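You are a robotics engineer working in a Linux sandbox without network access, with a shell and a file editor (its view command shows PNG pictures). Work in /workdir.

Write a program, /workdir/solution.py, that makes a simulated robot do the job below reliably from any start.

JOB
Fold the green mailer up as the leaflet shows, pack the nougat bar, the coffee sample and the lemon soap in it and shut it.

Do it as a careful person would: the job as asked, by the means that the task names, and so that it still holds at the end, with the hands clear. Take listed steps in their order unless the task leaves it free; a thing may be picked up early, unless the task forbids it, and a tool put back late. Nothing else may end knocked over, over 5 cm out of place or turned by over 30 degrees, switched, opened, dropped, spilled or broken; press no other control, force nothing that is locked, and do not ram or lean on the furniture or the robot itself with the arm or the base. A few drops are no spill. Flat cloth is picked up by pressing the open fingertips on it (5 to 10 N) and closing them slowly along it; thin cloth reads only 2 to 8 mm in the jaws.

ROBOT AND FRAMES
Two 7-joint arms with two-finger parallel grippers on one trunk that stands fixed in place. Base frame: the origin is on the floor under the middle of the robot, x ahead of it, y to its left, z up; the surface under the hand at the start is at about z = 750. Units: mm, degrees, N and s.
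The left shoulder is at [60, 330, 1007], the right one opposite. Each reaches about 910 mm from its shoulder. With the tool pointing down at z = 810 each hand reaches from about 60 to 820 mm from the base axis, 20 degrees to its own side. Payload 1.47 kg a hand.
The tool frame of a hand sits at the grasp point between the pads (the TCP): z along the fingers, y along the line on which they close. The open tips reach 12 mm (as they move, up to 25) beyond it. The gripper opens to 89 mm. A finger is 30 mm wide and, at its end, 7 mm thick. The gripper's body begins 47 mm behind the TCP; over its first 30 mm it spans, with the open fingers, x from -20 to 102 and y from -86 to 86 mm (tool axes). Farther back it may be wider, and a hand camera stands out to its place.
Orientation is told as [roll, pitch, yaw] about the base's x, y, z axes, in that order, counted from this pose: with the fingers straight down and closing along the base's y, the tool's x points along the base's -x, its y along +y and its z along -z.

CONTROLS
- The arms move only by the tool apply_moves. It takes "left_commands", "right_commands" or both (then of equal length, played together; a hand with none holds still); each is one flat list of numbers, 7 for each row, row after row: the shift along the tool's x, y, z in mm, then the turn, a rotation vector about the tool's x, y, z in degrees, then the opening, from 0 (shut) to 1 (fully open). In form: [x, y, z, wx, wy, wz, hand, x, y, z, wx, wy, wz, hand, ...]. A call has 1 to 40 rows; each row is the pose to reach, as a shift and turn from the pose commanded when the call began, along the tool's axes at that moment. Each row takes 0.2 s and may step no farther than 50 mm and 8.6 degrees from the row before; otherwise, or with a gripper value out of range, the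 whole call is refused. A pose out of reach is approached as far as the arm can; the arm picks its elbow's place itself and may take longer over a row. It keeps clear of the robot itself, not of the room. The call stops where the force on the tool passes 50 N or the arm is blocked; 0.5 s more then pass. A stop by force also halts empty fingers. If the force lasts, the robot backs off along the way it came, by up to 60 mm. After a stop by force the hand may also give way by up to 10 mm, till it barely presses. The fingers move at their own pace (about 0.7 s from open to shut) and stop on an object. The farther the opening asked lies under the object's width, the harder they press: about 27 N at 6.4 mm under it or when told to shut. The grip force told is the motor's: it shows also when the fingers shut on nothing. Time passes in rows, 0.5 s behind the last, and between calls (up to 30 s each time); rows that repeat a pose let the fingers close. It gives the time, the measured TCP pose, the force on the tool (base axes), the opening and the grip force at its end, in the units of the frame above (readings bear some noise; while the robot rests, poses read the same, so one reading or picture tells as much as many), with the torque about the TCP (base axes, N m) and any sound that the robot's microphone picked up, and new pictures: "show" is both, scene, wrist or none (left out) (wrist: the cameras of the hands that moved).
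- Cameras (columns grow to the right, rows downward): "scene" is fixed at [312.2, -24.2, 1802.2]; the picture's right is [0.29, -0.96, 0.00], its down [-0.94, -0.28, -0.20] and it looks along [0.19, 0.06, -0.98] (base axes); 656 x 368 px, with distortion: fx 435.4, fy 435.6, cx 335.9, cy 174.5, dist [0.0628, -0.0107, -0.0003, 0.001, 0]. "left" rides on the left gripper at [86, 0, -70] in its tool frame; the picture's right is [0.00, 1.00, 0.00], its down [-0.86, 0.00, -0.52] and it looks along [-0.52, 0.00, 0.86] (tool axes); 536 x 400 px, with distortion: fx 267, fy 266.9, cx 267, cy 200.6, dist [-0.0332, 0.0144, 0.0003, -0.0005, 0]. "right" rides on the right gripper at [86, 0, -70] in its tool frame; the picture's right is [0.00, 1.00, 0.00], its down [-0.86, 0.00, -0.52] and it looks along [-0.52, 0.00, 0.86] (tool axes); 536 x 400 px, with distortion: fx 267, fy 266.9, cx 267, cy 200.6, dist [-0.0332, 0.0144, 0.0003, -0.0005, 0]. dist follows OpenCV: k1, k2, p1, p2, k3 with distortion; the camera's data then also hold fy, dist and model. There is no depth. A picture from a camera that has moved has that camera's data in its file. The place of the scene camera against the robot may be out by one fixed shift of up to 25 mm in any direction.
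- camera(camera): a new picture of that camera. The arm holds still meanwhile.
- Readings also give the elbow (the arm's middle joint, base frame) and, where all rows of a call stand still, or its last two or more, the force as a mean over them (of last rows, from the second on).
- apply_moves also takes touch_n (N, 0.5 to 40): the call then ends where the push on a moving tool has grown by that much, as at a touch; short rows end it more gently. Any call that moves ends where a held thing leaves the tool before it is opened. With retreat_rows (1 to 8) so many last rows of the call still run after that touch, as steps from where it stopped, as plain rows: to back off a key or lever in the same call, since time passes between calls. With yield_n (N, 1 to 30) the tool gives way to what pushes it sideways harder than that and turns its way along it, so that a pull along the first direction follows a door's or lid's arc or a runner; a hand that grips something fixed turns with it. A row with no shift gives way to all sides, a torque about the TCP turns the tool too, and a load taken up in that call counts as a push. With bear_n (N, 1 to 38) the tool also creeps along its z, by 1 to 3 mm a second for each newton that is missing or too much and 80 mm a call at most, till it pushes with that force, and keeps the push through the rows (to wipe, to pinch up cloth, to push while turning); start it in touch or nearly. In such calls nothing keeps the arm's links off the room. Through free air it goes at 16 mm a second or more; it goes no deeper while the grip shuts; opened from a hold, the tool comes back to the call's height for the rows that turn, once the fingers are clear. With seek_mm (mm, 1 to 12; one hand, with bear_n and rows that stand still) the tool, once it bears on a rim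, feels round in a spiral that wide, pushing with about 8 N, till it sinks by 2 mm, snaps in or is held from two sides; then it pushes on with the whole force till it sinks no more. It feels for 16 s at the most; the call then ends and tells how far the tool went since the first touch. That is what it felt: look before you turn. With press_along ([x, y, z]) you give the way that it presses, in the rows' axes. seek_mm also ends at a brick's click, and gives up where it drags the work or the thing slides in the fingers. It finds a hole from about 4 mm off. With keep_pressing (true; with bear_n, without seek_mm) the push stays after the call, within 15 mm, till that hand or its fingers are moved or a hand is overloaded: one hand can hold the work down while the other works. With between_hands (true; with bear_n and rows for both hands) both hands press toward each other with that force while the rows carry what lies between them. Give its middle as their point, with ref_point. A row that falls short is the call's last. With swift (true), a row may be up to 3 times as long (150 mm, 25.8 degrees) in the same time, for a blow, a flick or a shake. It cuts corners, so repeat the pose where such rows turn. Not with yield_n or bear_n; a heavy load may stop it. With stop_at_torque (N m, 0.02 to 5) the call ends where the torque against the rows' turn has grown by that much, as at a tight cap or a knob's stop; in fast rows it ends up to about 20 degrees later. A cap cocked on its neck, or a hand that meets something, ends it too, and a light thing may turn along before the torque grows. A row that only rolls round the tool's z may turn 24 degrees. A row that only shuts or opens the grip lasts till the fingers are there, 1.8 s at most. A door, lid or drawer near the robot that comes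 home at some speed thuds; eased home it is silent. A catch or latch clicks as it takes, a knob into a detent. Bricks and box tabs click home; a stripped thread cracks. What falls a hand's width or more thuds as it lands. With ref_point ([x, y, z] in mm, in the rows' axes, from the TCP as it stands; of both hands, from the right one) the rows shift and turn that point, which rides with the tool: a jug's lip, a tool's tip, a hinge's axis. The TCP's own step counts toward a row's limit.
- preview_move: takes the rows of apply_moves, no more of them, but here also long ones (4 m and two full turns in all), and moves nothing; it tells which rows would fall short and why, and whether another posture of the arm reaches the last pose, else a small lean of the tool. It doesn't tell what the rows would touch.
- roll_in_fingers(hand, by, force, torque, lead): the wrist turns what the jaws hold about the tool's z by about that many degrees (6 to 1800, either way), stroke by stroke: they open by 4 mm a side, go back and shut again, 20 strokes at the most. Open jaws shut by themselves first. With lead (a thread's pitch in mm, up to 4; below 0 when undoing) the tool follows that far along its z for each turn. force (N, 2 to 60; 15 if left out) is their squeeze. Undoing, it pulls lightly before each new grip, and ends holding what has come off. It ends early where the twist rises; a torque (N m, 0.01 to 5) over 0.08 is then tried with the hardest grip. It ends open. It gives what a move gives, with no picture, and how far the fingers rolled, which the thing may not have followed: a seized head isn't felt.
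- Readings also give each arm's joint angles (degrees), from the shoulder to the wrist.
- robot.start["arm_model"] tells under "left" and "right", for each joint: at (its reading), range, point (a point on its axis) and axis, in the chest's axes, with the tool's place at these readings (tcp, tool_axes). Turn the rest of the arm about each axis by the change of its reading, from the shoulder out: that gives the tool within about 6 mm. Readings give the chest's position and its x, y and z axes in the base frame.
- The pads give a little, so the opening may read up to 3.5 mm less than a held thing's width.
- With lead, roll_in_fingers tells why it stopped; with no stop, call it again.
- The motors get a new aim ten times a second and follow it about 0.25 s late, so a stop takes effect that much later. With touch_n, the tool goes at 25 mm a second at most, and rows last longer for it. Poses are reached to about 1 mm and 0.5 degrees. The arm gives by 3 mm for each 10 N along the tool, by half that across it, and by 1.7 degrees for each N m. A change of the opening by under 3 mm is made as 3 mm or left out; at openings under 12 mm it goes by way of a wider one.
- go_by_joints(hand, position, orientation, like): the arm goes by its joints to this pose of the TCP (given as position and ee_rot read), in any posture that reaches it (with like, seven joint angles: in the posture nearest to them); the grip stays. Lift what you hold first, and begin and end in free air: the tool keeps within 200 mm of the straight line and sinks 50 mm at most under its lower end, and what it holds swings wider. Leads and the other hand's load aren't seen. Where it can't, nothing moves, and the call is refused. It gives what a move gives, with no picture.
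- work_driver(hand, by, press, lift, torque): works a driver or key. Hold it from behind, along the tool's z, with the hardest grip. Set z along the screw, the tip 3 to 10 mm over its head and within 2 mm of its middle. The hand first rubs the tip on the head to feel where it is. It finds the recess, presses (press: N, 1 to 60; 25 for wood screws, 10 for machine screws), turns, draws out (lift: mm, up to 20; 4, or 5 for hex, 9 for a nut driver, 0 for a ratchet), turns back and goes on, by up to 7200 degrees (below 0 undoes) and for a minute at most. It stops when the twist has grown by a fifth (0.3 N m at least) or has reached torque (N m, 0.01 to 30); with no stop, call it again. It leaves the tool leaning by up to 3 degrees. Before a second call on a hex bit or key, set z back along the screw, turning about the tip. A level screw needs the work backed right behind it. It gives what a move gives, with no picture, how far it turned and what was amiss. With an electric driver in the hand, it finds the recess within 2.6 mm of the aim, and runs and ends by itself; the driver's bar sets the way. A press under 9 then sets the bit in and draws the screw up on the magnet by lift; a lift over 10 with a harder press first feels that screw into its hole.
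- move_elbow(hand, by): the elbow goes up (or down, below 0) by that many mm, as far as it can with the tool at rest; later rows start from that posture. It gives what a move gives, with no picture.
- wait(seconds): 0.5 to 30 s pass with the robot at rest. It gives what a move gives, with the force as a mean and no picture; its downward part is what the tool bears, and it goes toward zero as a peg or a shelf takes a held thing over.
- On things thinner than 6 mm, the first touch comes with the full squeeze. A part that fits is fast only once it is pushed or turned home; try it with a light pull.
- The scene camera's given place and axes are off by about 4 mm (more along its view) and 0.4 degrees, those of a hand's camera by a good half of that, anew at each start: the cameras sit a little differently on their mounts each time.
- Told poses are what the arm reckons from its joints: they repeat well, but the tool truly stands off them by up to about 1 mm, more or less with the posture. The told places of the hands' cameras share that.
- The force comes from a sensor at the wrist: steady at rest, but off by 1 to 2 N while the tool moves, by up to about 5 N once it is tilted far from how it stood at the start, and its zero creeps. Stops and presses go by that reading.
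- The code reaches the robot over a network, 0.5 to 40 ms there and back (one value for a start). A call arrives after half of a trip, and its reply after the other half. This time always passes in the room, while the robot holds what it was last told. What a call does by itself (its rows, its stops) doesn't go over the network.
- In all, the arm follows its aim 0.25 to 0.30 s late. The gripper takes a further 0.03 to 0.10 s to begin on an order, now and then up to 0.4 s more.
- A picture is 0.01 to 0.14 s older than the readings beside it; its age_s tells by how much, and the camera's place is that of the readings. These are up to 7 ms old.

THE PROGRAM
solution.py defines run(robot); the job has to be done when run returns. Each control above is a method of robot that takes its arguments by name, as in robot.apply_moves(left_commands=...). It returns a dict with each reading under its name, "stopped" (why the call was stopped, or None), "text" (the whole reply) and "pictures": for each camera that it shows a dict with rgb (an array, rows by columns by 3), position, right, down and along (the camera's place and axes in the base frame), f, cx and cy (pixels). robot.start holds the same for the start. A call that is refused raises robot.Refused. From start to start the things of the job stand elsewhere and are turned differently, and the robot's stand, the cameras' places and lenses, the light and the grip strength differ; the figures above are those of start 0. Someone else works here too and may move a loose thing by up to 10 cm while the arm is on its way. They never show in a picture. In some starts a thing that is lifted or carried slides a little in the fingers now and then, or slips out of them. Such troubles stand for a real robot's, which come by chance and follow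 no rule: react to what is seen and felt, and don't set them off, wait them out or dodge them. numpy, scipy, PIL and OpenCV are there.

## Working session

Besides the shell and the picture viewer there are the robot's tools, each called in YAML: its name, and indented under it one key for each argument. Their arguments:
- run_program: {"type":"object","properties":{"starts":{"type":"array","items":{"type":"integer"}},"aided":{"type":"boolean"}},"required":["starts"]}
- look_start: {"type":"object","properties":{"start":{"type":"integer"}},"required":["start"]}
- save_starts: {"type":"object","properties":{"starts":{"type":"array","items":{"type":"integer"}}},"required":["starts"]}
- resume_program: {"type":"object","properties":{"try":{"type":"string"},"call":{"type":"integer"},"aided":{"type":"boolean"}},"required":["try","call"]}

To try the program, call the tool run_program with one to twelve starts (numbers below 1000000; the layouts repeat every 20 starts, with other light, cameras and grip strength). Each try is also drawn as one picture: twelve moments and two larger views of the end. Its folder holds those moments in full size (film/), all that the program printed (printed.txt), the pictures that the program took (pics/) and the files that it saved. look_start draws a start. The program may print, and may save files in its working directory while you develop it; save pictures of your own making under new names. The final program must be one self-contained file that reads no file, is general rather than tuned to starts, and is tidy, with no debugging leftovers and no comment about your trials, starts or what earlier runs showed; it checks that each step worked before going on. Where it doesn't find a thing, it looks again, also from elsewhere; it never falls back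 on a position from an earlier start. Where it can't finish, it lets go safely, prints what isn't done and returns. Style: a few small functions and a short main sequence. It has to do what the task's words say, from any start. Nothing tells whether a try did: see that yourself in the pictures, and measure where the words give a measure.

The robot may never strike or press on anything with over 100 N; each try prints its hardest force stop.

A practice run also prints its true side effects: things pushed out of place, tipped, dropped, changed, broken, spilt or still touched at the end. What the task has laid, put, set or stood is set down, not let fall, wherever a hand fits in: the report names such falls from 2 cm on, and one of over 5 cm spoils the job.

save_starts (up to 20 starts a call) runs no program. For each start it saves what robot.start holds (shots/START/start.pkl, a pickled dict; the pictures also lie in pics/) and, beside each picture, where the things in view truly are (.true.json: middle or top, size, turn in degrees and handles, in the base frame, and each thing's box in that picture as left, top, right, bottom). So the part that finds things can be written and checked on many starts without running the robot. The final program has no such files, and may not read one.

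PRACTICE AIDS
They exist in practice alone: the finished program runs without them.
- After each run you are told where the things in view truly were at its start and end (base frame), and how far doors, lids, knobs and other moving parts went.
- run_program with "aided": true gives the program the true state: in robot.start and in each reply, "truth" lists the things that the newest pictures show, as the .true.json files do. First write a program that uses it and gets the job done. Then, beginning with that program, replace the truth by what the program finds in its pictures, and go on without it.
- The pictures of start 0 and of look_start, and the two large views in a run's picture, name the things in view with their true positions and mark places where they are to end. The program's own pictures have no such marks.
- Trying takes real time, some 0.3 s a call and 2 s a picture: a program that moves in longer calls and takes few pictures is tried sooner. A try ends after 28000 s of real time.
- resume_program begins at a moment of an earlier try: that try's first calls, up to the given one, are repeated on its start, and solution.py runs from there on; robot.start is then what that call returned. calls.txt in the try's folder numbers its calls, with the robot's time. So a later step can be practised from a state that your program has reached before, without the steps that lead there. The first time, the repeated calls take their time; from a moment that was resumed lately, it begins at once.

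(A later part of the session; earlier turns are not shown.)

```bash
cd /workdir; wc -l dev/*.py; cat dev/flow.py
```

```text
    15 dev/S.py
    11 dev/T.py
    24 dev/clear.py
   200 dev/core.py
    70 dev/dbg.py
    15 dev/e1.py
     8 dev/e10.py
    16 dev/e11.py
    17 dev/e12.py
    11 dev/e13.py
    22 dev/e14.py
    12 dev/e15.py
    17 dev/e16.py
     9 dev/e17.py
    15 dev/e18.py
    22 dev/e19.py
    30 dev/e2.py
    20 dev/e3.py
    16 dev/e4.py
    26 dev/e5.py
    22 dev/e6.py
    13 dev/e7.py
    20 dev/e8.py
     7 dev/e9.py
   242 dev/flow.py
     1 dev/from.py
    25 dev/geo.py
    44 dev/ik.py
    45 dev/lib0.py
    41 dev/lib1.py
    77 dev/lid.py
    45 dev/main.py
   113 dev/mock.py
    34 dev/model.py
     9 dev/ortho.py
    62 dev/pack.py
    36 dev/post.py
   189 dev/prim.py
   213 dev/see.py
    27 dev/shut.py
    13 dev/study.py
     5 dev/sub.py
    20 dev/t1.py
    16 dev/t10.py
    19 dev/t11.py
     7 dev/t12.py
     7 dev/t13.py
    11 dev/t14.py
     9 dev/t15.py
    17 dev/t2.py
    18 dev/t3.py
    17 dev/t4.py
    14 dev/t5.py
    21 dev/t6.py
    34 dev/t7.py
    22 dev/t8.py
     9 dev/t9.py
  2100 total


MOUNT = np.array([2, 2, 2.5, .2, .2, .2, .3])
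STATIONS = (170, 30, 10), (225, 120, 90), (225, 30, 225)
OUTLINE = np.concatenate(RIMS)[::2, 0, 0, :2]


def locate(g, views, spreads):
    """Updates the mailer's shape from these views; tells whether the model then suits them."""
    for pose in (POSE, dict(x=45, y=45, heading=10)):
        loose = {**pose, **spreads}
        shape, count = fit(views, scan(views, g.shape, loose, g.mounts), loose, g.mounts, (8, 5, 4, 3))
        card, bare = overlap(views, shape, g.mounts)
        if count > 40 and bare < .04 * card:
            g.shape = {name: value for name, value in shape.items() if name not in g.mounts}
            return True
    return False


def observe(*hands, **expected):
    """Looks at the mailer from the sides. Creases named get an expected angle and spread and are measured."""
    g = hands[0].rig
    loose = {name: (g.shape.get(name, 0), spread) for name, spread in (('front', 3), ('back', 3), ('lid', 5))}
    expected = {**loose, **{name.replace('_', ' '): value for name, value in expected.items()}}
    g.shape.update({name: angle for name, (angle, _) in expected.items()})
    for place in ((175, 10, 210), (215, -20, 290)):
        for h in hands:
            h.to((max(h.tip()[0], 110), 10, 200)).to(place, cam=15, lean=(0, 0), grip=1)
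        g.play()
        if locate(g, [g.view(h.name) for h in hands], {name: spread for name, (_, spread) in expected.items()}):
            return
    raise Failed('the mailer is not seen as expected')


def views_around(g, stations):
    views = []
    for u, v, cam in stations:
        for h in g.hands:
            h.to((u, v, 270), cam=cam, lean=(0, 0), grip=1)
        g.play()
        views += [g.view(h.name) for h in g.hands]
    return views


def survey(g, stations, **tuned):
    """Finds the flat blank and tunes the named cameras on it; gives the views taken."""
    for _ in range(3):
        g.shape['heading'] = 0
        views = views_around(g, stations)
        found, score = search_blank(views, g.mounts)
        shape, count = fit(views, found, {**POSE, **tuned}, g.mounts)
        if count > 200 and all(bare < .04 * card for card, bare in (overlap([v], shape, shape) for v in views)):
            g.mounts = {name: shape.pop(name) for name in g.mounts}
            g.shape = shape
            return views
        g.shape.update(found if score > .3 else dict(x=450, y=0))
        stations = STATIONS
    raise Failed('the flat mailer is not found')


def crowding(g, pose, points, margin):
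    """How badly points of the flat blank, at this x, y and heading, press on the boards or on the leaflet behind."""
    places = points @ turn(0, 0, pose[2] - 90)[:2, :2].T + pose[:2]
    room = sample(g.room, (places[None, :, ::-1] - GRID[0, 0, ::-1]) / CELL)[0]
    return (np.maximum(margin - np.minimum(room, g.edge + 460 + margin - places[:, 0]), 0) ** 2).sum()


def choose_spot(g, depths, points, y=0):
    """A pose square to the table's edge and one of these depths from it: in easy reach, with room for these points."""
    spots = [np.array([g.edge + x, g.shape['y'] + shift, 0]) for x in depths for shift in range(-160, 161, 4)]
    return min(spots, key=lambda s: crowding(g, s, points, 38) + .05 * (s[1] - y) ** 2 + .1 * (s[0] - 430) ** 2)


def next_pose(g, start, goal):
    """A pose on the blank's way to the goal, which bends round the boards; a long way goes in parts."""
    k = np.linspace(0, 1, 13)[1:, None]
    ways = [start + k * (goal - start) + np.sin(np.pi * k) * (x, y, t * start[2])
            for x in range(-45, 31, 15) for y in range(-45, 46, 15) for t in (-.3, 0, .3)]
    way = min(ways, key=lambda w: sum(crowding(g, p, OUTLINE, 20) for p in w) + np.square(np.diff(w, axis=0)).sum())
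    return way[(abs(way - start) < (60, 60, 36)).all(1)][-1]


def drag(g, start, move):
    """Both hands press on the blank and stroke it by a shift and turn. They go farther than that, as they slip."""
    def stroke(k, z=None, **options):
        g.shape.update(zip(POSE, start + k * move - (0, 0, start[2] + move[2] / 2)))
        for h in g.hands:
            h.to((100, 0, z), cam=0, lean=(0, 0), grip=0, **options)
    for z, step in ((None, 35), (20, 35), (5, 8), (-.5, 2)):
        stroke(-.35, z, step=step)
    g.play()
    for h in g.hands:
        h.to(by=(0, 0, np.clip((h.force()[2] - 8) / 2.5, -3, 3)))
    for k in np.linspace(-.35, 1.35, 11)[1:]:
        stroke(k)
    g.play(touch_n=25)
    for h in g.hands:
        h.to((None, None, 12), step=6).to((150, 0, 200))
    g.play()
    g.shape.update(zip(POSE, start + move))


def look_round(g):
    """Finds the blank, the table's edge and the boards."""
    g.shape = search_blank([View(*picture) for picture in g.robot.start['pictures'].items()], g.mounts)[0]
    for h in g.hands:
        h.ease()
    g.overview = survey(g, STATIONS, left=MOUNT, right=MOUNT)
    g.edge, g.room = surroundings(g.overview, g.mounts, g.shape['y'])
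    g.spot = choose_spot(g, range(135, 151, 5), OUTLINE)
    rest(*g.hands)


def place_blank(g):
    for _ in range(14):
        survey(g, STATIONS[:1])
        start = np.array([g.shape[k] for k in POSE])
        if (abs(start - g.spot) < (7, 8, 2.5)).all():
            return rest(*g.hands)
        drag(g, start, next_pose(g, start, g.spot) - start)
    raise Failed('the blank does not slide into place')


def sided(h, **expected):
    return {f'{h.name}_{name}': value for name, value in expected.items()}


def by_nearness(g):
    return g.hands if g.shape['y'] > 0 else g.hands[::-1]


def check(g, trouble, **least):
    """Fails unless the creases named were seen bent at least so far."""
    if any(g.shape[name.replace('_', ' ')] < angle for name, angle in least.items()):
        raise Failed(trouble)


def raise_walls(g):
    place_blank(g)
    near, far = by_nearness(g)
    far.to((130, -60, 150), cam=90)
    near.to((100, 60, 150), cam=90).go()
    hold(near, 0, 106, 90, (0, 12), 1, 20, NOSE, high=90)
    crease_back(far, near)
    raise_front(far)
    near.to(by=(0, 0, 8), step=4).to((60, 40, 110))
    observe(near, front=(150, 12), back=(25, 12), lid=(0, 8))
    check(g, 'the lid has not come off the table', back=15)
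    raise_back(near)
    release_walls(far, near)
    rest(near, far)
    observe(near, far, front=(92, 8), back=(88, 8), lid=(-22, 12),
            **{f'{h.name}_{ear}': (-40, 15) for h in g.hands for ear in ('front_ear', 'back_ear')})
    check(g, 'the front and back walls do not stand', front=70, back=70)


def fold_ears(h, other):
    g = h.rig
    hold_floor(other)
    observe(h)
    for sense, ear in ((-1, 'front'), (1, 'back')):
        if g.shape[f'{h.name} {ear} ear'] < 55:
            fold_ear(h, sense)
    observe(h, **sided(h, front_ear=(80, 20), back_ear=(80, 20)))
    let_go(other)
    rest(h, other)
    check(g, f'the {h.name} ears are not folded in', **sided(h, front_ear=55, back_ear=55))


def make_room(h, other):
    """Slides the tray by its front wall to where hand h has room beside its flap."""
    g = h.rig
    span = np.arange(-95 if other.clicks >= 2 else -205, 256, 10)
    spot = choose_spot(g, range(135, 231, 5), np.array([(h.side * u, v) for u in span for v in (-45, 0, 45)]), 30 * h.side)
    if np.linalg.norm(spot - [g.shape[k] for k in POSE]) > 15:
        rest(other)
        hold_wall(h, spot, (35, -59, 33), dict(cam=0, lean=(0, 0)))
        h.to(grip=.4, rows=3).to(by=(0, 0, 60), step=15).go()
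        observe(h, other)


def fold_side(h, other):
    g = h.rig
    flap = [f'{h.name} {name}' for name in ('outer', 'top', 'inner')]
    if h.clicks < 2:
        observe(h, other, **{name: (g.shape[name], 20) for name in flap if name in g.shape})
        make_room(h, other)
        hold_floor(other)
        observe(h)
        if sum(g.shape.get(name, 0) for name in flap) < 20:
            crease_side(h)
            observe(h, **sided(h, top=(10, 10), inner=(40, 14)))
            check(g, f'the {h.name} flap has not buckled', **sided(h, inner=15))
        rest(h)
        g.shape.update(zip(flap, (45, 40, 70)))
        close_side(h)
        lock_side(h)
        rest(h)
        let_go(other)
        rest(other)
    if h.clicks < 2:
        raise Failed(f'the {h.name} wall has not clicked home')
    g.shape.update(dict.fromkeys([*flap, h.name + ' front ear', h.name + ' back ear', 'front', 'back'], 89.5))


def fold_wing(h, other):
    g = h.rig
    observe(h, other)
    rest(h, other)
    hold_wall(other, choose_spot(g, [max(400 - g.edge, 75)], 1.1 * RIMS[0][:, 0, 0, :2]))
    if g.shape.get(h.name + ' wing', 0) < 45:
        bend_wing(h)
    squeeze_wing(h)
    rest(h)
    leave_wall(other)
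    observe(h, other, lid=(-32, 8), **sided(h, wing=(98, 20)))
    check(g, f'the {h.name} wing is not bent', **sided(h, wing=84))


def fold_tuck(h, other):
    g = h.rig
    rest(h, other)
    hold_wall(other, (g.shape['x'], g.shape['y'], 0))
    bend_tuck(h)
    rest(h)
    leave_wall(other)
    observe(h, other, lid=(-35, 10), tuck=(64, 20))
    check(g, 'the tuck flap is not bent', tuck=40)


def shut(g):
    left, right = g.hands
    observe(left, right, lid=(g.shape['lid'], 6))
    rest(left, right)
    left.to((170, -20, 130), cam=0).go()
    hold(left, 90.5, -24, 0, (24, 0), .48, 25, HEEL, z=65)
    lower_lid(right)
    let_go(left, 120)
    rest(left, right)
    observe(left, right, lid=(88, 12), tuck=(90, 1), left_wing=(90, 1), right_wing=(90, 1))
    rest(left, right)
    check(g, 'the lid is not shut', lid=83)
```

```bash
cd /workdir; cat dev/see.py
```

```text
def panel_table():
    """The flat blank: name -> (parent, a point of its crease, the way out over the crease, outline), in u and v."""
    def both(half): return half + [(-u, v) for u, v in half[::-1]]
    table = {'base': (None, None, None, both([(93, -59), (93, 59)])),
             'front': ('base', (0, -59), (0, -1), both([(90, -115), (90, -59)])),
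             'back': ('base', (0, 59), (0, 1), both([(90, 59), (90, 117)])),
             'lid': ('back', (0, 117), (0, 1), both([(81, 117), (81, 232.6)])),
             'tuck': ('lid', (0, 232.6), (0, 1), both([(75.5, 232.6), (75.5, 262), (70, 276), (56, 282)]))}
    ear = [(90, 61), (142.5, 61), (142.5, 98), (120, 111.5), (90, 114.5)]
    flaps = {'front ear': ('front', 90, [(u, -v) for u, v in ear]), 'back ear': ('back', 90, ear),
             'outer': ('base', 93.2, [(93.2, -59.5), (151.4, -59.5), (151.4, 59.5), (93.2, 59.5)]),
             'top': ('{} outer', 151.4, [(151.4, -55), (158, -55), (158, 55), (151.4, 55)]),
             'inner': ('{} top', 158, [(158, -55), (211.5, -53), (211.5, 53), (158, 55)]),
             'wing': ('lid', 81, [(81, 119.5), (95, 124), (107, 134), (118, 149), (129, 167), (129, 206), (81, 225)])}
    for side, s in (('left', -1), ('right', 1)):
        for name, (parent, crease, outline) in flaps.items():
            table[f'{side} {name}'] = parent.format(side), (s * crease, 0), (s, 0), [(s * u, v) for u, v in outline]
    return table


def rim(outline, spacing=5):
    """Points along an outline, each with its neighbour a little farther on, on the card's two faces."""
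    corners = np.array(outline, float)
    points = np.array([(a + k * (b - a), a + (k + .01) * (b - a)) for a, b in zip(corners, np.roll(corners, -1, 0))
                       for k in np.linspace(0, 1, 2 + int(np.linalg.norm(b - a) / spacing))[:-1]])
    return np.array([np.dstack([points, np.full(points.shape[:2], z)]) for z in (-1.5, 1.5)]).transpose(1, 0, 2, 3)


POSE = dict(x=6, y=6, heading=3)
PANELS = panel_table()
RIMS = [rim(panel[3]) for panel in PANELS.values()]
PANEL_OF = np.concatenate([[i] * len(r) for i, r in enumerate(RIMS)])


def mailer(shape):
    """The rims of all panels in the base frame, for a shape: x, y, heading and the creases' angles by panel."""
    frames = {'base': (turn(0, 0, shape['heading'] - 90), np.array([shape['x'], shape['y'], TABLE + 1.5]))}
    for name, (parent, point, out, _) in PANELS.items():
        if parent:
            (R, t), Q = frames[parent], turn(*np.array([out[1], -out[0], 0]) * shape.get(name, 0))
            frames[name] = R @ Q, t + R @ (np.eye(3) - Q) @ [*point, 0]
    return np.concatenate([points @ R.T + t for points, (R, t) in zip(RIMS, frames.values())])


class View:
    """A picture and its camera. Tints are logarithms against the table's: green over red, green over blue, green."""

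    def __init__(self, name, picture):
        self.name, self.camera, self.rgb = name, picture, np.float32(picture['rgb'])
        r, g, b = cv2.split(np.log(cv2.GaussianBlur(self.rgb, (0, 0), .8) + 4))
        tints = np.dstack([g - r, g - b, g])
        table, samples = np.float32([0, .23, 4.95]), tints[::4, ::4].reshape(-1, 3)
        for _ in range(4):
            near = (abs(samples - table) < (.15, .16, .75)).all(1)
            table = np.median(samples[near], 0) if near.any() else table
        green, yellow, light = cv2.split(tints - table)
        self.masks = {'card': green > .25, 'ground': (green < .2) & (light > -.9),
                      'table': (abs(green) < .12) & (abs(yellow - .04) < .16) & (light > -.9),
                      'warm': (green < -.1) & (yellow - green > .25),
                      'lemon soap': (yellow > .55) & (green > -.3) & (light > -.6),
                      'nougat bar': (green < -.33) & (yellow < -.25 * green),
                      'coffee sample': (green < .06) * (yellow > -.16 - green * .55) * (-10 * green - 8 * yellow - 1.4 * light - .8).clip(0, 1)}
        bare = np.uint8((self.masks['table'] | self.masks['warm']) & (np.arange(len(g))[:, None] < 265))
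        _, patches, sizes, _ = cv2.connectedComponentsWithStats(bare)
        self.masks['bare'] = (bare > 0) & (sizes[patches, 4] > 6000)

    def project(self, points, mount):
        """Pixels of points in the base frame; mount is the camera's own error: a shift and a turn."""
        c = self.camera
        q = (points - c['position']) @ (turn(*mount[3:6]) @ [c['right'], c['down'], c['along']]).T - mount[:3]
        x, y = np.moveaxis(q[..., :2] / np.maximum(q[..., 2:], 1), -1, 0).clip(-2, 2)
        (k1, k2, p1, p2, k3), r = c['dist'], x * x + y * y
        s = 1 + r * (k1 + r * (k2 + r * k3))
        return np.stack([c['cx'] + c['f'] * (x * s + 2 * p1 * x * y + p2 * (r + 2 * x * x)),
                         c['cy'] + c['fy'] * (y * s + 2 * p2 * x * y + p1 * (r + 2 * y * y))], -1)


def sample(image, pixels):
    return cv2.remap(np.float32(image), np.float32(pixels), None, cv2.INTER_LINEAR)


def silhouette(view, pixels):
    covered = np.zeros(view.rgb.shape[:2], np.uint8)
    for i in range(len(RIMS)):
        cv2.fillConvexPoly(covered, cv2.convexHull(np.int32(pixels[PANEL_OF == i, :, 0].reshape(-1, 2) * 8)), 1, shift=3)
    return covered


def overlap(views, shape, mounts):
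    """How many pixels of card the model covers, and how many of table or board."""
    rims = mailer(shape)[:, :, :1]
    covers = [silhouette(v, v.project(rims, mounts[v.name])) > 0 for v in views]
    return [sum(np.count_nonzero(c & v.masks[kind]) for v, c in zip(views, covers)) for kind in ('card', 'bare')]


def scan(views, shape, spreads, mounts):
    """Tries each loose entry of the shape in turn over its range and keeps what covers the card best."""
    best = dict(shape)
    for span in (2.4, 1.2, .6):
        for name, spread in spreads.items():
            def merit(value):
                card, bare = overlap(views, {**best, name: value}, mounts)
                return card - bare - 25 * ((value - shape.get(name, 0)) / spread) ** 2
            best[name] = max(best.get(name, 0) + spread * np.linspace(-span, span, 7), key=merit)
    return best


def match_edges(view, mount, rims, reach):
    """Pairs the model's silhouette with edges of the card nearby: rim point, face, normal and the pixel found."""
    pixels = view.project(rims, mount)
    covered = silhouette(view, pixels)
    middles = [pixels[PANEL_OF == i, :, 0].mean((0, 1)) for i in range(len(RIMS))]
    normal = (pixels[:, 0, 1] - pixels[:, 0, 0])[:, ::-1] * [1, -1]
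    normal *= np.sign(((pixels[:, :, 0].mean(1) - np.array(middles)[PANEL_OF]) * normal).sum(1, keepdims=True))
    normal /= np.linalg.norm(normal, axis=1, keepdims=True) + 1e-12
    face = (pixels[:, :, 0] * normal[:, None]).sum(2).argmax(1)
    steps = np.arange(-reach - 3, reach + 3.1, .5)
    lines = pixels[np.arange(len(face)), face, 0][:, None] + steps[:, None] * normal[:, None]
    clear = sample(covered, lines)[:, (steps >= 1.5) & (steps <= 5)].max(1) < .5
    colours, card, ground = (sample(image, lines) for image in (view.rgb, view.masks['card'], view.masks['ground']))
    contrast = np.linalg.norm(colours[:, 7:-5] - colours[:, 5:-7], axis=2)
    fits = (card[:, :-12] > .5) & (ground[:, 12:] > .5) & clear[:, None]
    best = (contrast * fits / (1 + (steps[6:-6] / reach) ** 2)).argmax(1)
    weights = (contrast * (abs(np.arange(contrast.shape[1]) - best[:, None]) <= 2)) ** 2 + 1e-9
    found = (lines[:, 6:-6] * weights[..., None]).sum(1) / weights.sum(1)[:, None]
    good = np.flatnonzero(fits.any(1))
    return good, face[good], normal[good], found[good]


def fit(views, shape, spreads, mounts, reaches=(14, 9, 6, 4, 3)):
    """Refines the entries of shape and mounts that spreads names, each expected within its spread.

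    Returns the new values and the count of matched edge points.
    """
    prior = {**shape, **mounts}
    sizes = np.cumsum([np.size(s) for s in spreads.values()])

    def values(x):
        return {**prior, **{k: prior.get(k, 0) + (s * part if np.ndim(s) else s * part[0])
                            for (k, s), part in zip(spreads.items(), np.split(x, sizes))}}

    def misfits(x):
        now = values(x)
        rims = mailer(now)[:, :, 0]
        return np.concatenate([((v.project(rims[i, face], now[v.name]) - found) * normal).sum(1) + now[v.name][6]
                               for v, (i, face, normal, found) in zip(views, pairs)])

    x = np.zeros(sizes[-1])
    for reach in reaches:
        pairs = [match_edges(v, values(x)[v.name], mailer(values(x)), reach) for v in views]
        e = misfits(x)
        J = np.array([misfits(x + 1e-3 * d) - e for d in np.eye(len(x))]).T * 1e3
        step = np.zeros(len(x))
        for scale in np.geomspace(reach, max(.8, reach / 4), 5):
            weight = .25 / (1 + ((e + J @ step) / scale) ** 2) ** 2
            H = J.T @ (weight[:, None] * J) + np.eye(len(x))
            step = -np.linalg.solve(H, J.T @ (weight * e) + x)
        x += step
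    return values(x), int((abs(e + J @ step) < 1.5).sum())


CELL = 3
GRID = np.stack(np.meshgrid(np.arange(60, 900, CELL), np.arange(-750, 800, CELL), indexing='ij'), -1)


def plan(view, mount, kind, height=0):
    """A mask of the picture, laid out on the grid of the table."""
    return sample(view.masks[kind], view.project(np.dstack([GRID, np.full(GRID.shape[:2], TABLE + height)]), mount))


def best_match(seen, outlines, headings, zone=True, aloof=1):
    """Score, x, y and heading at which outlines in u and v stand out best from a map's surroundings."""
    found = []
    for heading in headings:
        corners = [np.array(o) @ turn(0, 0, heading - 90)[1::-1, :2].T / CELL for o in outlines]
        middle = int(max(abs(c).max() for c in corners)) + 5
        stencil = np.zeros((2 * middle + 1,) * 2, np.float32)
        for c in corners:
            cv2.fillPoly(stencil, [np.int32(8 * (c + middle))], 1, shift=3)
        ring = cv2.dilate(stencil, np.ones((7, 7))) - stencil
        score = cv2.filter2D(seen, -1, stencil / stencil.sum() - aloof * ring / ring.sum(), borderType=cv2.BORDER_REPLICATE) * zone
        found.append((score.max(), *GRID.reshape(-1, 2)[score.argmax()], heading))
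    return [float(x) for x in max(found)]


def search_blank(views, mounts):
    """The pose that suits the flat blank best, and how well."""
    seen = sum(plan(v, mounts[v.name], 'card') - plan(v, mounts[v.name], 'ground') for v in views).clip(-1, 1)
    score, *pose = best_match(seen / 2, [panel[3] for panel in PANELS.values()], range(-180, 180, 4))
    return dict(zip(POSE, pose)), score


SIZES = {'lemon soap': (68, 44), 'coffee sample': (75, 48), 'nougat bar': (105, 32)}


def search_item(view, mount, name, zone, height=17):
    """Score, x, y and the heading of its length, for an item whose middle is at about this height."""
    seen = cv2.morphologyEx(plan(view, mount, name, height), cv2.MORPH_CLOSE, np.ones((5, 5)))
    zone = zone & (view.project(np.dstack([GRID, np.full(zone.shape, TABLE + height)]), mount)[..., 1] < 215)
    v, u = np.array(SIZES[name]) / 2 + 1
    return best_match(seen, [[(-u, -v), (u, -v), (u, v), (-u, v)]], range(0, 180, 3), zone, 1.6)


def surroundings(views, mounts, y):
    """The x of the table's near edge, and for each place of the grid how far it is from the nearest board."""
    def votes(*kinds): return sum(plan(v, mounts[v.name], kind) for v in views for kind in kinds)
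    top, warm = votes('table', 'card'), votes('warm')
    strip = np.median((top > warm)[:, abs(GRID[0, :, 1] - y) < 200], axis=1)
    edge = GRID[np.convolve(strip, np.r_[np.ones(12), -np.ones(12)], 'same').argmax(), 0, 0]
    boards = cv2.morphologyEx(np.uint8((warm > .6 * top + .2) & (GRID[..., 0] > edge + 15)), cv2.MORPH_OPEN, np.ones((5, 5)))
    return float(edge), CELL * cv2.distanceTransform(1 - boards, cv2.DIST_L2, 5)
```

```bash
cd /workdir; cat dev/core.py; cat dev/main.py; cat dev/dbg.py
```

```text
import re
from contextlib import suppress

import cv2
import numpy as np
from scipy.spatial.transform import Rotation as Rot

UP = np.array([0., 0., 1.])
DOWN_AXES = np.diag([-1., 1., -1.])
FULL = 88.8
TABLE = 750.
SWIVEL = .5


class Failed(Exception):
    """A step that could not be done."""


def turn(*rotvec):
    return Rot.from_rotvec(rotvec, degrees=True).as_matrix()


def attitude(A):
    """Heading of the camera side and lean of the top, for tool axes in a hand's own frame."""
    top = -A[:, 2]
    lean = top[:2] * np.degrees(np.arccos(min(1, top[2]))) / max(np.hypot(*top[:2]), 1e-9)
    x = turn(lean[1], -lean[0], 0) @ A[:, 0]
    return np.degrees(np.arctan2(x[1], x[0])), lean


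def tilted(cam, *turns):
    """The cam and lean of a tool that points down and is then turned by each rotation vector in order."""
    A = turn(0, 0, cam) @ np.diag([1., -1., -1.])
    for rotvec in turns:
        A = turn(*rotvec) @ A
    heading, lean = attitude(A)
    return dict(cam=cam + (heading - cam + 180) % 360 - 180, lean=list(lean))


def tip_length(grip):
    """How far the fingertips reach beyond the TCP."""
    return np.interp(grip * FULL, [0, 8, 18, 31, 44, 58, 71.3, 80, 89],
                     [24.5, 25, 25.2, 24.8, 23.8, 21.6, 18.4, 15.7, 12])


def on_tip(point, grip):
    """Tool coordinates of a fingertip point: (x, which finger: -1, 1, or 0 for midway)."""
    return np.array([point[0], point[1] * (grip * FULL / 2 + 3.2), tip_length(grip)])


class Hand:
    """One arm, steered in the mailer's frame (u to the hand's own side, v toward the lid, z above the table).

    A pose is a place for a point of the fingertips, the heading of the camera side (0 outward, 90 toward
    the lid), the lean of the tool's top toward u and v, and the grip.
    """

    def __init__(self, rig, name):
        self.rig, self.name, self.side = rig, name, 1 if name == 'right' else -1
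        self.mirror = np.diag([self.side, 1., 1.])
        self.flip = np.diag([1., self.side, 1.])
        self.grip = min(1., self.read('opening') / FULL)
        self.rows, self.aim, self.unsure, self.holding, self.clicks = [], None, True, False, 0

    def read(self, what):
        return np.array(self.rig.last[f'{self.name}_{what}'], float)

    def pose(self):
        return self.read('position'), Rot.from_euler('xyz', self.read('ee_rot'), degrees=True).as_matrix() @ DOWN_AXES

    def own(self, x, y, z=TABLE):
        """A point of the base frame in this hand's frame."""
        return self.mirror @ self.rig.axes.T @ ([x, y, z] - self.rig.origin)

    def force(self):
        return self.mirror @ self.rig.axes.T @ self.read('ft_force')

    def find_aim(self):
        """After a stop or a press, reckons the commanded pose: where the hand would stand without its load."""
        p, R = self.pose()
        force = R.T @ self.read('ft_force')
        self.unsure = np.linalg.norm(force) > 3
        self.aim = p - self.unsure * R @ (force * [.15, .15, .3]), R

    def state(self, p, R, grip, point):
        A = self.mirror @ self.rig.axes.T @ R @ self.flip
        at = self.mirror @ self.rig.axes.T @ (p - self.rig.origin) + A @ on_tip(point, grip)
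        cam, lean = attitude(A)
        cut = -70 - self.side * self.rig.shape['heading']
        return np.r_[at, (cam - cut) % 360 + cut, lean]

    def tip(self, point=(0, 0)):
        return self.state(*self.pose(), self.read('opening') / FULL, point)[:3]

    def placed(self, q, grip, point):
        A = turn(-q[5], q[4], 0) @ turn(0, 0, q[3]) @ np.diag([1., -1., -1.])
        p = q[:3] - A @ on_tip(point, grip)
        return self.rig.origin + self.rig.axes @ self.mirror @ p, self.rig.axes @ self.mirror @ A @ self.flip

    def to(self, at=None, by=(0, 0, 0), cam=None, lean=None, grip=None, point=(0, 0), step=35, swing=7.5, rows=1):
        """Queues a straight move; what is left out stays as it is."""
        if self.unsure and not self.rows:
            self.find_aim()
        p, R, grip0 = self.rows[-1] if self.rows else (*self.aim, self.grip)
        grip = grip0 if grip is None else grip
        a = self.state(p, R, grip0, point)
        b = a.copy()
        for i, x in enumerate([*(at or [None] * 3), cam, *(lean or [None] * 2)]):
            b[i] = a[i] if x is None else x
        b[:3] += by
        angle = np.linalg.norm(b[3:] - a[3:])
        n = int(np.ceil(max(rows, np.linalg.norm(b[:3] - a[:3]) / step, angle / swing) - 1e-6))
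        for k in np.arange(1, n + 1) / n:
            between = grip0 + k * (grip - grip0)
            self.rows.append((*self.placed(a + k * (b - a), between, point), between))
        return self

    def go(self, press=None, **options):
        if press is not None:
            options['press_along'] = (self.aim[1].T @ self.rig.axes @ self.mirror @ press / np.linalg.norm(press)).tolist()
        return self.rig.play(**options)

    def bridge(self, row):
        """Rows from where the hand stopped to a row of its way."""
        (p0, R0), (p, R, grip) = self.aim, row
        rest = Rot.from_matrix(R0.T @ R).as_rotvec(degrees=True)
        return [(p0 + k * (p - p0), R0 @ turn(*k * rest), grip) for k in (.25, .5, .75)]

    def commands(self, rows):
        p0, R0 = self.aim
        return {self.name + '_commands': [float(x) for p, R, grip in rows for x in (
            *R0.T @ (p - p0), *Rot.from_matrix(R0.T @ R).as_rotvec(degrees=True), np.clip(grip, 0, 1))]}

    def home(self):
        return 440, -self.side * max(270, 230 - self.side * self.rig.shape['y']), TABLE + 290

    def ease(self, swivel=SWIVEL):
        """Goes home by the joints, into a posture that leaves each of them room; swivel brings the elbow inward."""
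        like = np.array([11, -18, -2, 124, -1, 74, 10]) + swivel * np.array([-37, 0, 32, 0, 12, 0, -11])
        self.rig.last = self.rig.robot.go_by_joints(hand=self.name, position=list(self.home()), orientation=[0, 0, 180], like=like.tolist())
        self.find_aim()

    def limber(self, swivels):
        """At home, takes the first of these postures from which the arm can follow its queued rows."""
        for swivel in swivels:
            self.ease(swivel)
            rows = self.rows[::-(len(self.rows) // 40 + 1)][::-1]
            if 'fall short' not in self.rig.robot.preview_move(**self.commands(rows))['text']:
                break
        return self


class Rig:
    """Both hands and the mailer's frame."""

    def __init__(self, robot):
        self.robot, self.last = robot, robot.start
        self.shape = dict(x=450., y=0., heading=0.)
        self.mounts = {name: np.r_[np.zeros(6), .5] for name in ('left', 'right', 'scene')}
        self.left, self.right = Hand(self, 'left'), Hand(self, 'right')
        self.hands = self.left, self.right

    @property
    def origin(self):
        return np.array([self.shape['x'], self.shape['y'], TABLE])

    @property
    def axes(self):
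        return turn(0, 0, self.shape['heading'] - 90)

    def view(self, camera):
        return View(camera, self.robot.camera(camera=camera)['pictures'][camera])

    def play(self, **options):
        """Runs the queued rows of both hands; tells whether a touch or a lost load ended them early."""
        todo = {h: h.rows for h in self.hands if h.rows}
        n = max(map(len, todo.values()))
        for h in todo:
            todo[h], h.rows = h.rows + h.rows[-1:] * (n - len(h.rows)), []
        for _ in range(20):
            commands = {name: rows for h in todo for name, rows in h.commands(todo[h][:40]).items()}
            self.last = self.robot.apply_moves(**commands, **options)
            why = self.last['stopped'] or ''
            lost = 'left the tool' in why
            ended = re.search(r'row (\d+)', why or self.last['text'].partition('out of reach')[2])
            for h in todo:
                h.clicks += self.last['text'].count('click')
                *h.aim, h.grip = todo[h][:40][-1]
                if why or ended or 'bear_n' in options or h.unsure:
                    h.find_aim()
                    h.unsure |= 'keep_pressing' in options
            if why and (any(h.holding for h in todo) if lost else options):
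                return True
            if why and not lost:
                raise Failed(why)
            done = int(ended.group(1)) - lost if ended else 40
            if done >= len(todo[h]):
                return False
            todo = {h: h.bridge(todo[h][done]) * bool(ended) + todo[h][done:] for h in todo}
        raise Failed('a move is out of reach')


def clear_hands(g):
    """Lets go of whatever is held and takes both hands up, the higher one first."""
    for h in sorted(g.hands, key=lambda h: -h.tip()[2]):
        h.rows, h.holding = [], False
        h.find_aim()
        with suppress(Failed, g.robot.Refused):
            h.to(grip=min(1, h.read('opening') / FULL + .1), rows=3).go()
            h.to((None, None, max(h.tip()[2], 130)), step=5).go(touch_n=20)
        with suppress(Failed, g.robot.Refused):
            rest(h)


def attempt(g, step, *args, tries=4):
    for left in range(tries)[::-1]:
        try:
            return step(*args)
        except (Failed, g.robot.Refused) as trouble:
            print(f'{step.__name__}: {trouble}')
            clear_hands(g)
            if not left:
                raise


def steps(g):
    yield look_round, g
    yield raise_walls, g
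    for step in (fold_ears, fold_side, fold_wing):
        near, far = by_nearness(g)
        yield step, far, near
        yield step, near, far
    yield fold_tuck, *by_nearness(g)
    for name in PLACES:
        yield pack, g, name
    yield shut, g


def run(robot):
    g = Rig(robot)
    try:
        for step in steps(g):
            attempt(g, *step)
    except (Failed, robot.Refused) as trouble:
        print(f'The job is not done: {trouble}')

# ---- dev only
import builtins,sys,pickle,glob
np.set_printoptions(suppress=True,linewidth=200)
_L=open('log.txt','w')
def print(*a): builtins.print(*a,file=_L,flush=True)
_T={}; _G=[]
def truth(r):
    for t in r.get('truth',[]): _T[t['name']]=t
    return {t['name'] for t in r.get('truth',[])}
def f3(a,d=0): return ' '.join(f'{x:.{d}f}' for x in a)
def short(k): return ''.join(w[0] for w in k.split())
_A={}
def log(g,tag,hands):
    r=g.last; o=f'{tag:16s}{r["clock"]:.0f}s'; seen=truth(r)
    for h in hands: o+=f' |{h.name[0]} {f3(h.tip(),1)} F {f3(h.force(),1)}'+(f' op{h.read("opening"):.1f}/{h.read("finger_force"):.0f}' if h.read('finger_force')>3 else '')
    o+=' |'
    for k,t in sorted(_T.items()):
        if 'now' in t and k in seen and abs(t['now']-_A.get(k,0))>1.2: o+=f' {short(k[13:])}={t["now"]:.0f}'; _A[k]=t['now']
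    m=_T.get('green mailer')
    if m:
        c=g.axes.T@(np.array(m['centre'])-g.origin); y=(m['yaw']+90-g.shape['heading']+180)%360-180
        if np.hypot(*c[:2])>2.5 or abs(y)>1.4 or m['tilt']>.9 or c[2]>2.5: o+=f' BOX {f3(c)} y{y:.0f} t{m["tilt"]:.0f}'
    if r.get('stopped'): o+=' touch' if 'as was asked' in r['stopped'] else ' !!STOP:'+r['stopped'][11:110]
    print(o,' '.join(('!!' if 'reach' in l else '')+l.replace('out of reach, approached as far as the arm can: ','') for l in r['text'].split('\n') if 'reach' in l or 'sound' in l or 'heard' in l)[:200])
class Spy:
    def __init__(s,r): s.r=r; s.start=r.start; s.Refused=r.Refused
    def __getattr__(s,n): return getattr(s.r,n)
    def camera(s,camera):
        r=s.r.camera(camera=camera); truth(r); return r
    def preview_move(s,**k):
        r=s.r.preview_move(**k); print('preview',r['text'][:200].replace('\n',' ')); return r
    def apply_moves(s,**k):
        g=_G[0]; g.last=s.r.apply_moves(**k); f=sys._getframe(2)
        while f.f_code.co_name=='go': f=f.f_back
        log(g,f.f_code.co_name,[h for h in g.hands if h.name+'_commands' in k]); return g.last
TN={'front':'front wall','back':'back wall','tuck':'tuck flap'}
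for _s in('left','right'): TN.update({_s+' outer':_s+' outer wall',_s+' inner':_s+' inner wall',_s+' top':_s+' wall top',_s+' wing':_s+' lid wing'})
_fit=fit
def fit(views,shape,spreads,mounts,*a):
    s,count=_fit(views,shape,spreads,mounts,*a); card,bare=overlap(views,s,s)
    m=_T.get('green mailer'); o=f'SEE {"".join(v.name[0] for v in views)} n{count} r{bare/max(card,1):.3f} at {s["x"]:.0f} {s["y"]:.0f} {s["heading"]:.1f}'
    if m: o+=f' err {s["x"]-m["centre"][0]:.1f} {s["y"]-m["centre"][1]:.1f} {(s["heading"]-m["yaw"]+90)%360-180:.1f}'
    for k in spreads:
        if k in PANELS:
            t=_T.get('green mailer '+TN.get(k,k)); o+=f' {short(k)}={s[k]:.0f}'+(f'({t["now"]:.0f})' if t else '')
    print(o); _SH.append((_G[0].last['clock'],dict(s))); pickle.dump(_SH,open('shapes.pkl','wb'))
    return s,count
_SH=[]
_search=search_item
def search_item(view,mount,name,*a):
    f=_search(view,mount,name,*a); t=_T.get(name)
    if f[0]>.3: print('ITEM',name,view.name,f3([f[0]*100,*f[1:]]),t and f3([*t['centre'],t['yaw'],t['tilt']]))
    return f
def run(robot):
    g=Rig(Spy(robot)); _G[:]=[g]; truth(g.last); first=0
    if g.last['clock']>1:
        F=min(sorted(glob.glob(f'/workdir/runs/{FROM}*/st_*.pkl'))[::-1],key=lambda f:abs(float(f.split('_')[-1][:-4])-g.last['clock'])); print(F)
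        first,d,T=pickle.load(open(F,'rb')); _T.update(T); truth(g.last)
        d['overview']=[View(*p) for p in d['overview']]; g.__dict__.update(d)
    try:
        for i,step in enumerate(steps(g)):
            if i<first or i>LAST: continue
            print('==',i,step[0].__name__,g.last['clock'],*[getattr(x,'name',x) for x in step[1:2+(step[1] is g)] if x is not g])
            if i==1: print('edge',g.edge,'goal',g.spot)
            if i and hasattr(g.overview[0],'camera'):
                pickle.dump((i,dict(shape=g.shape,mounts=g.mounts,edge=g.edge,room=g.room,spot=g.spot,overview=[(v.name,v.camera) for v in g.overview]),_T),open(f'st_{g.last["clock"]:.1f}.pkl','wb'))
            attempt(g,*step,**({'tries':TRIES} if TRIES and step[0] is not pack else {}))
        print('DONE',g.last['clock'])
    except (Failed,robot.Refused) as e: print('FAILED',e)
```

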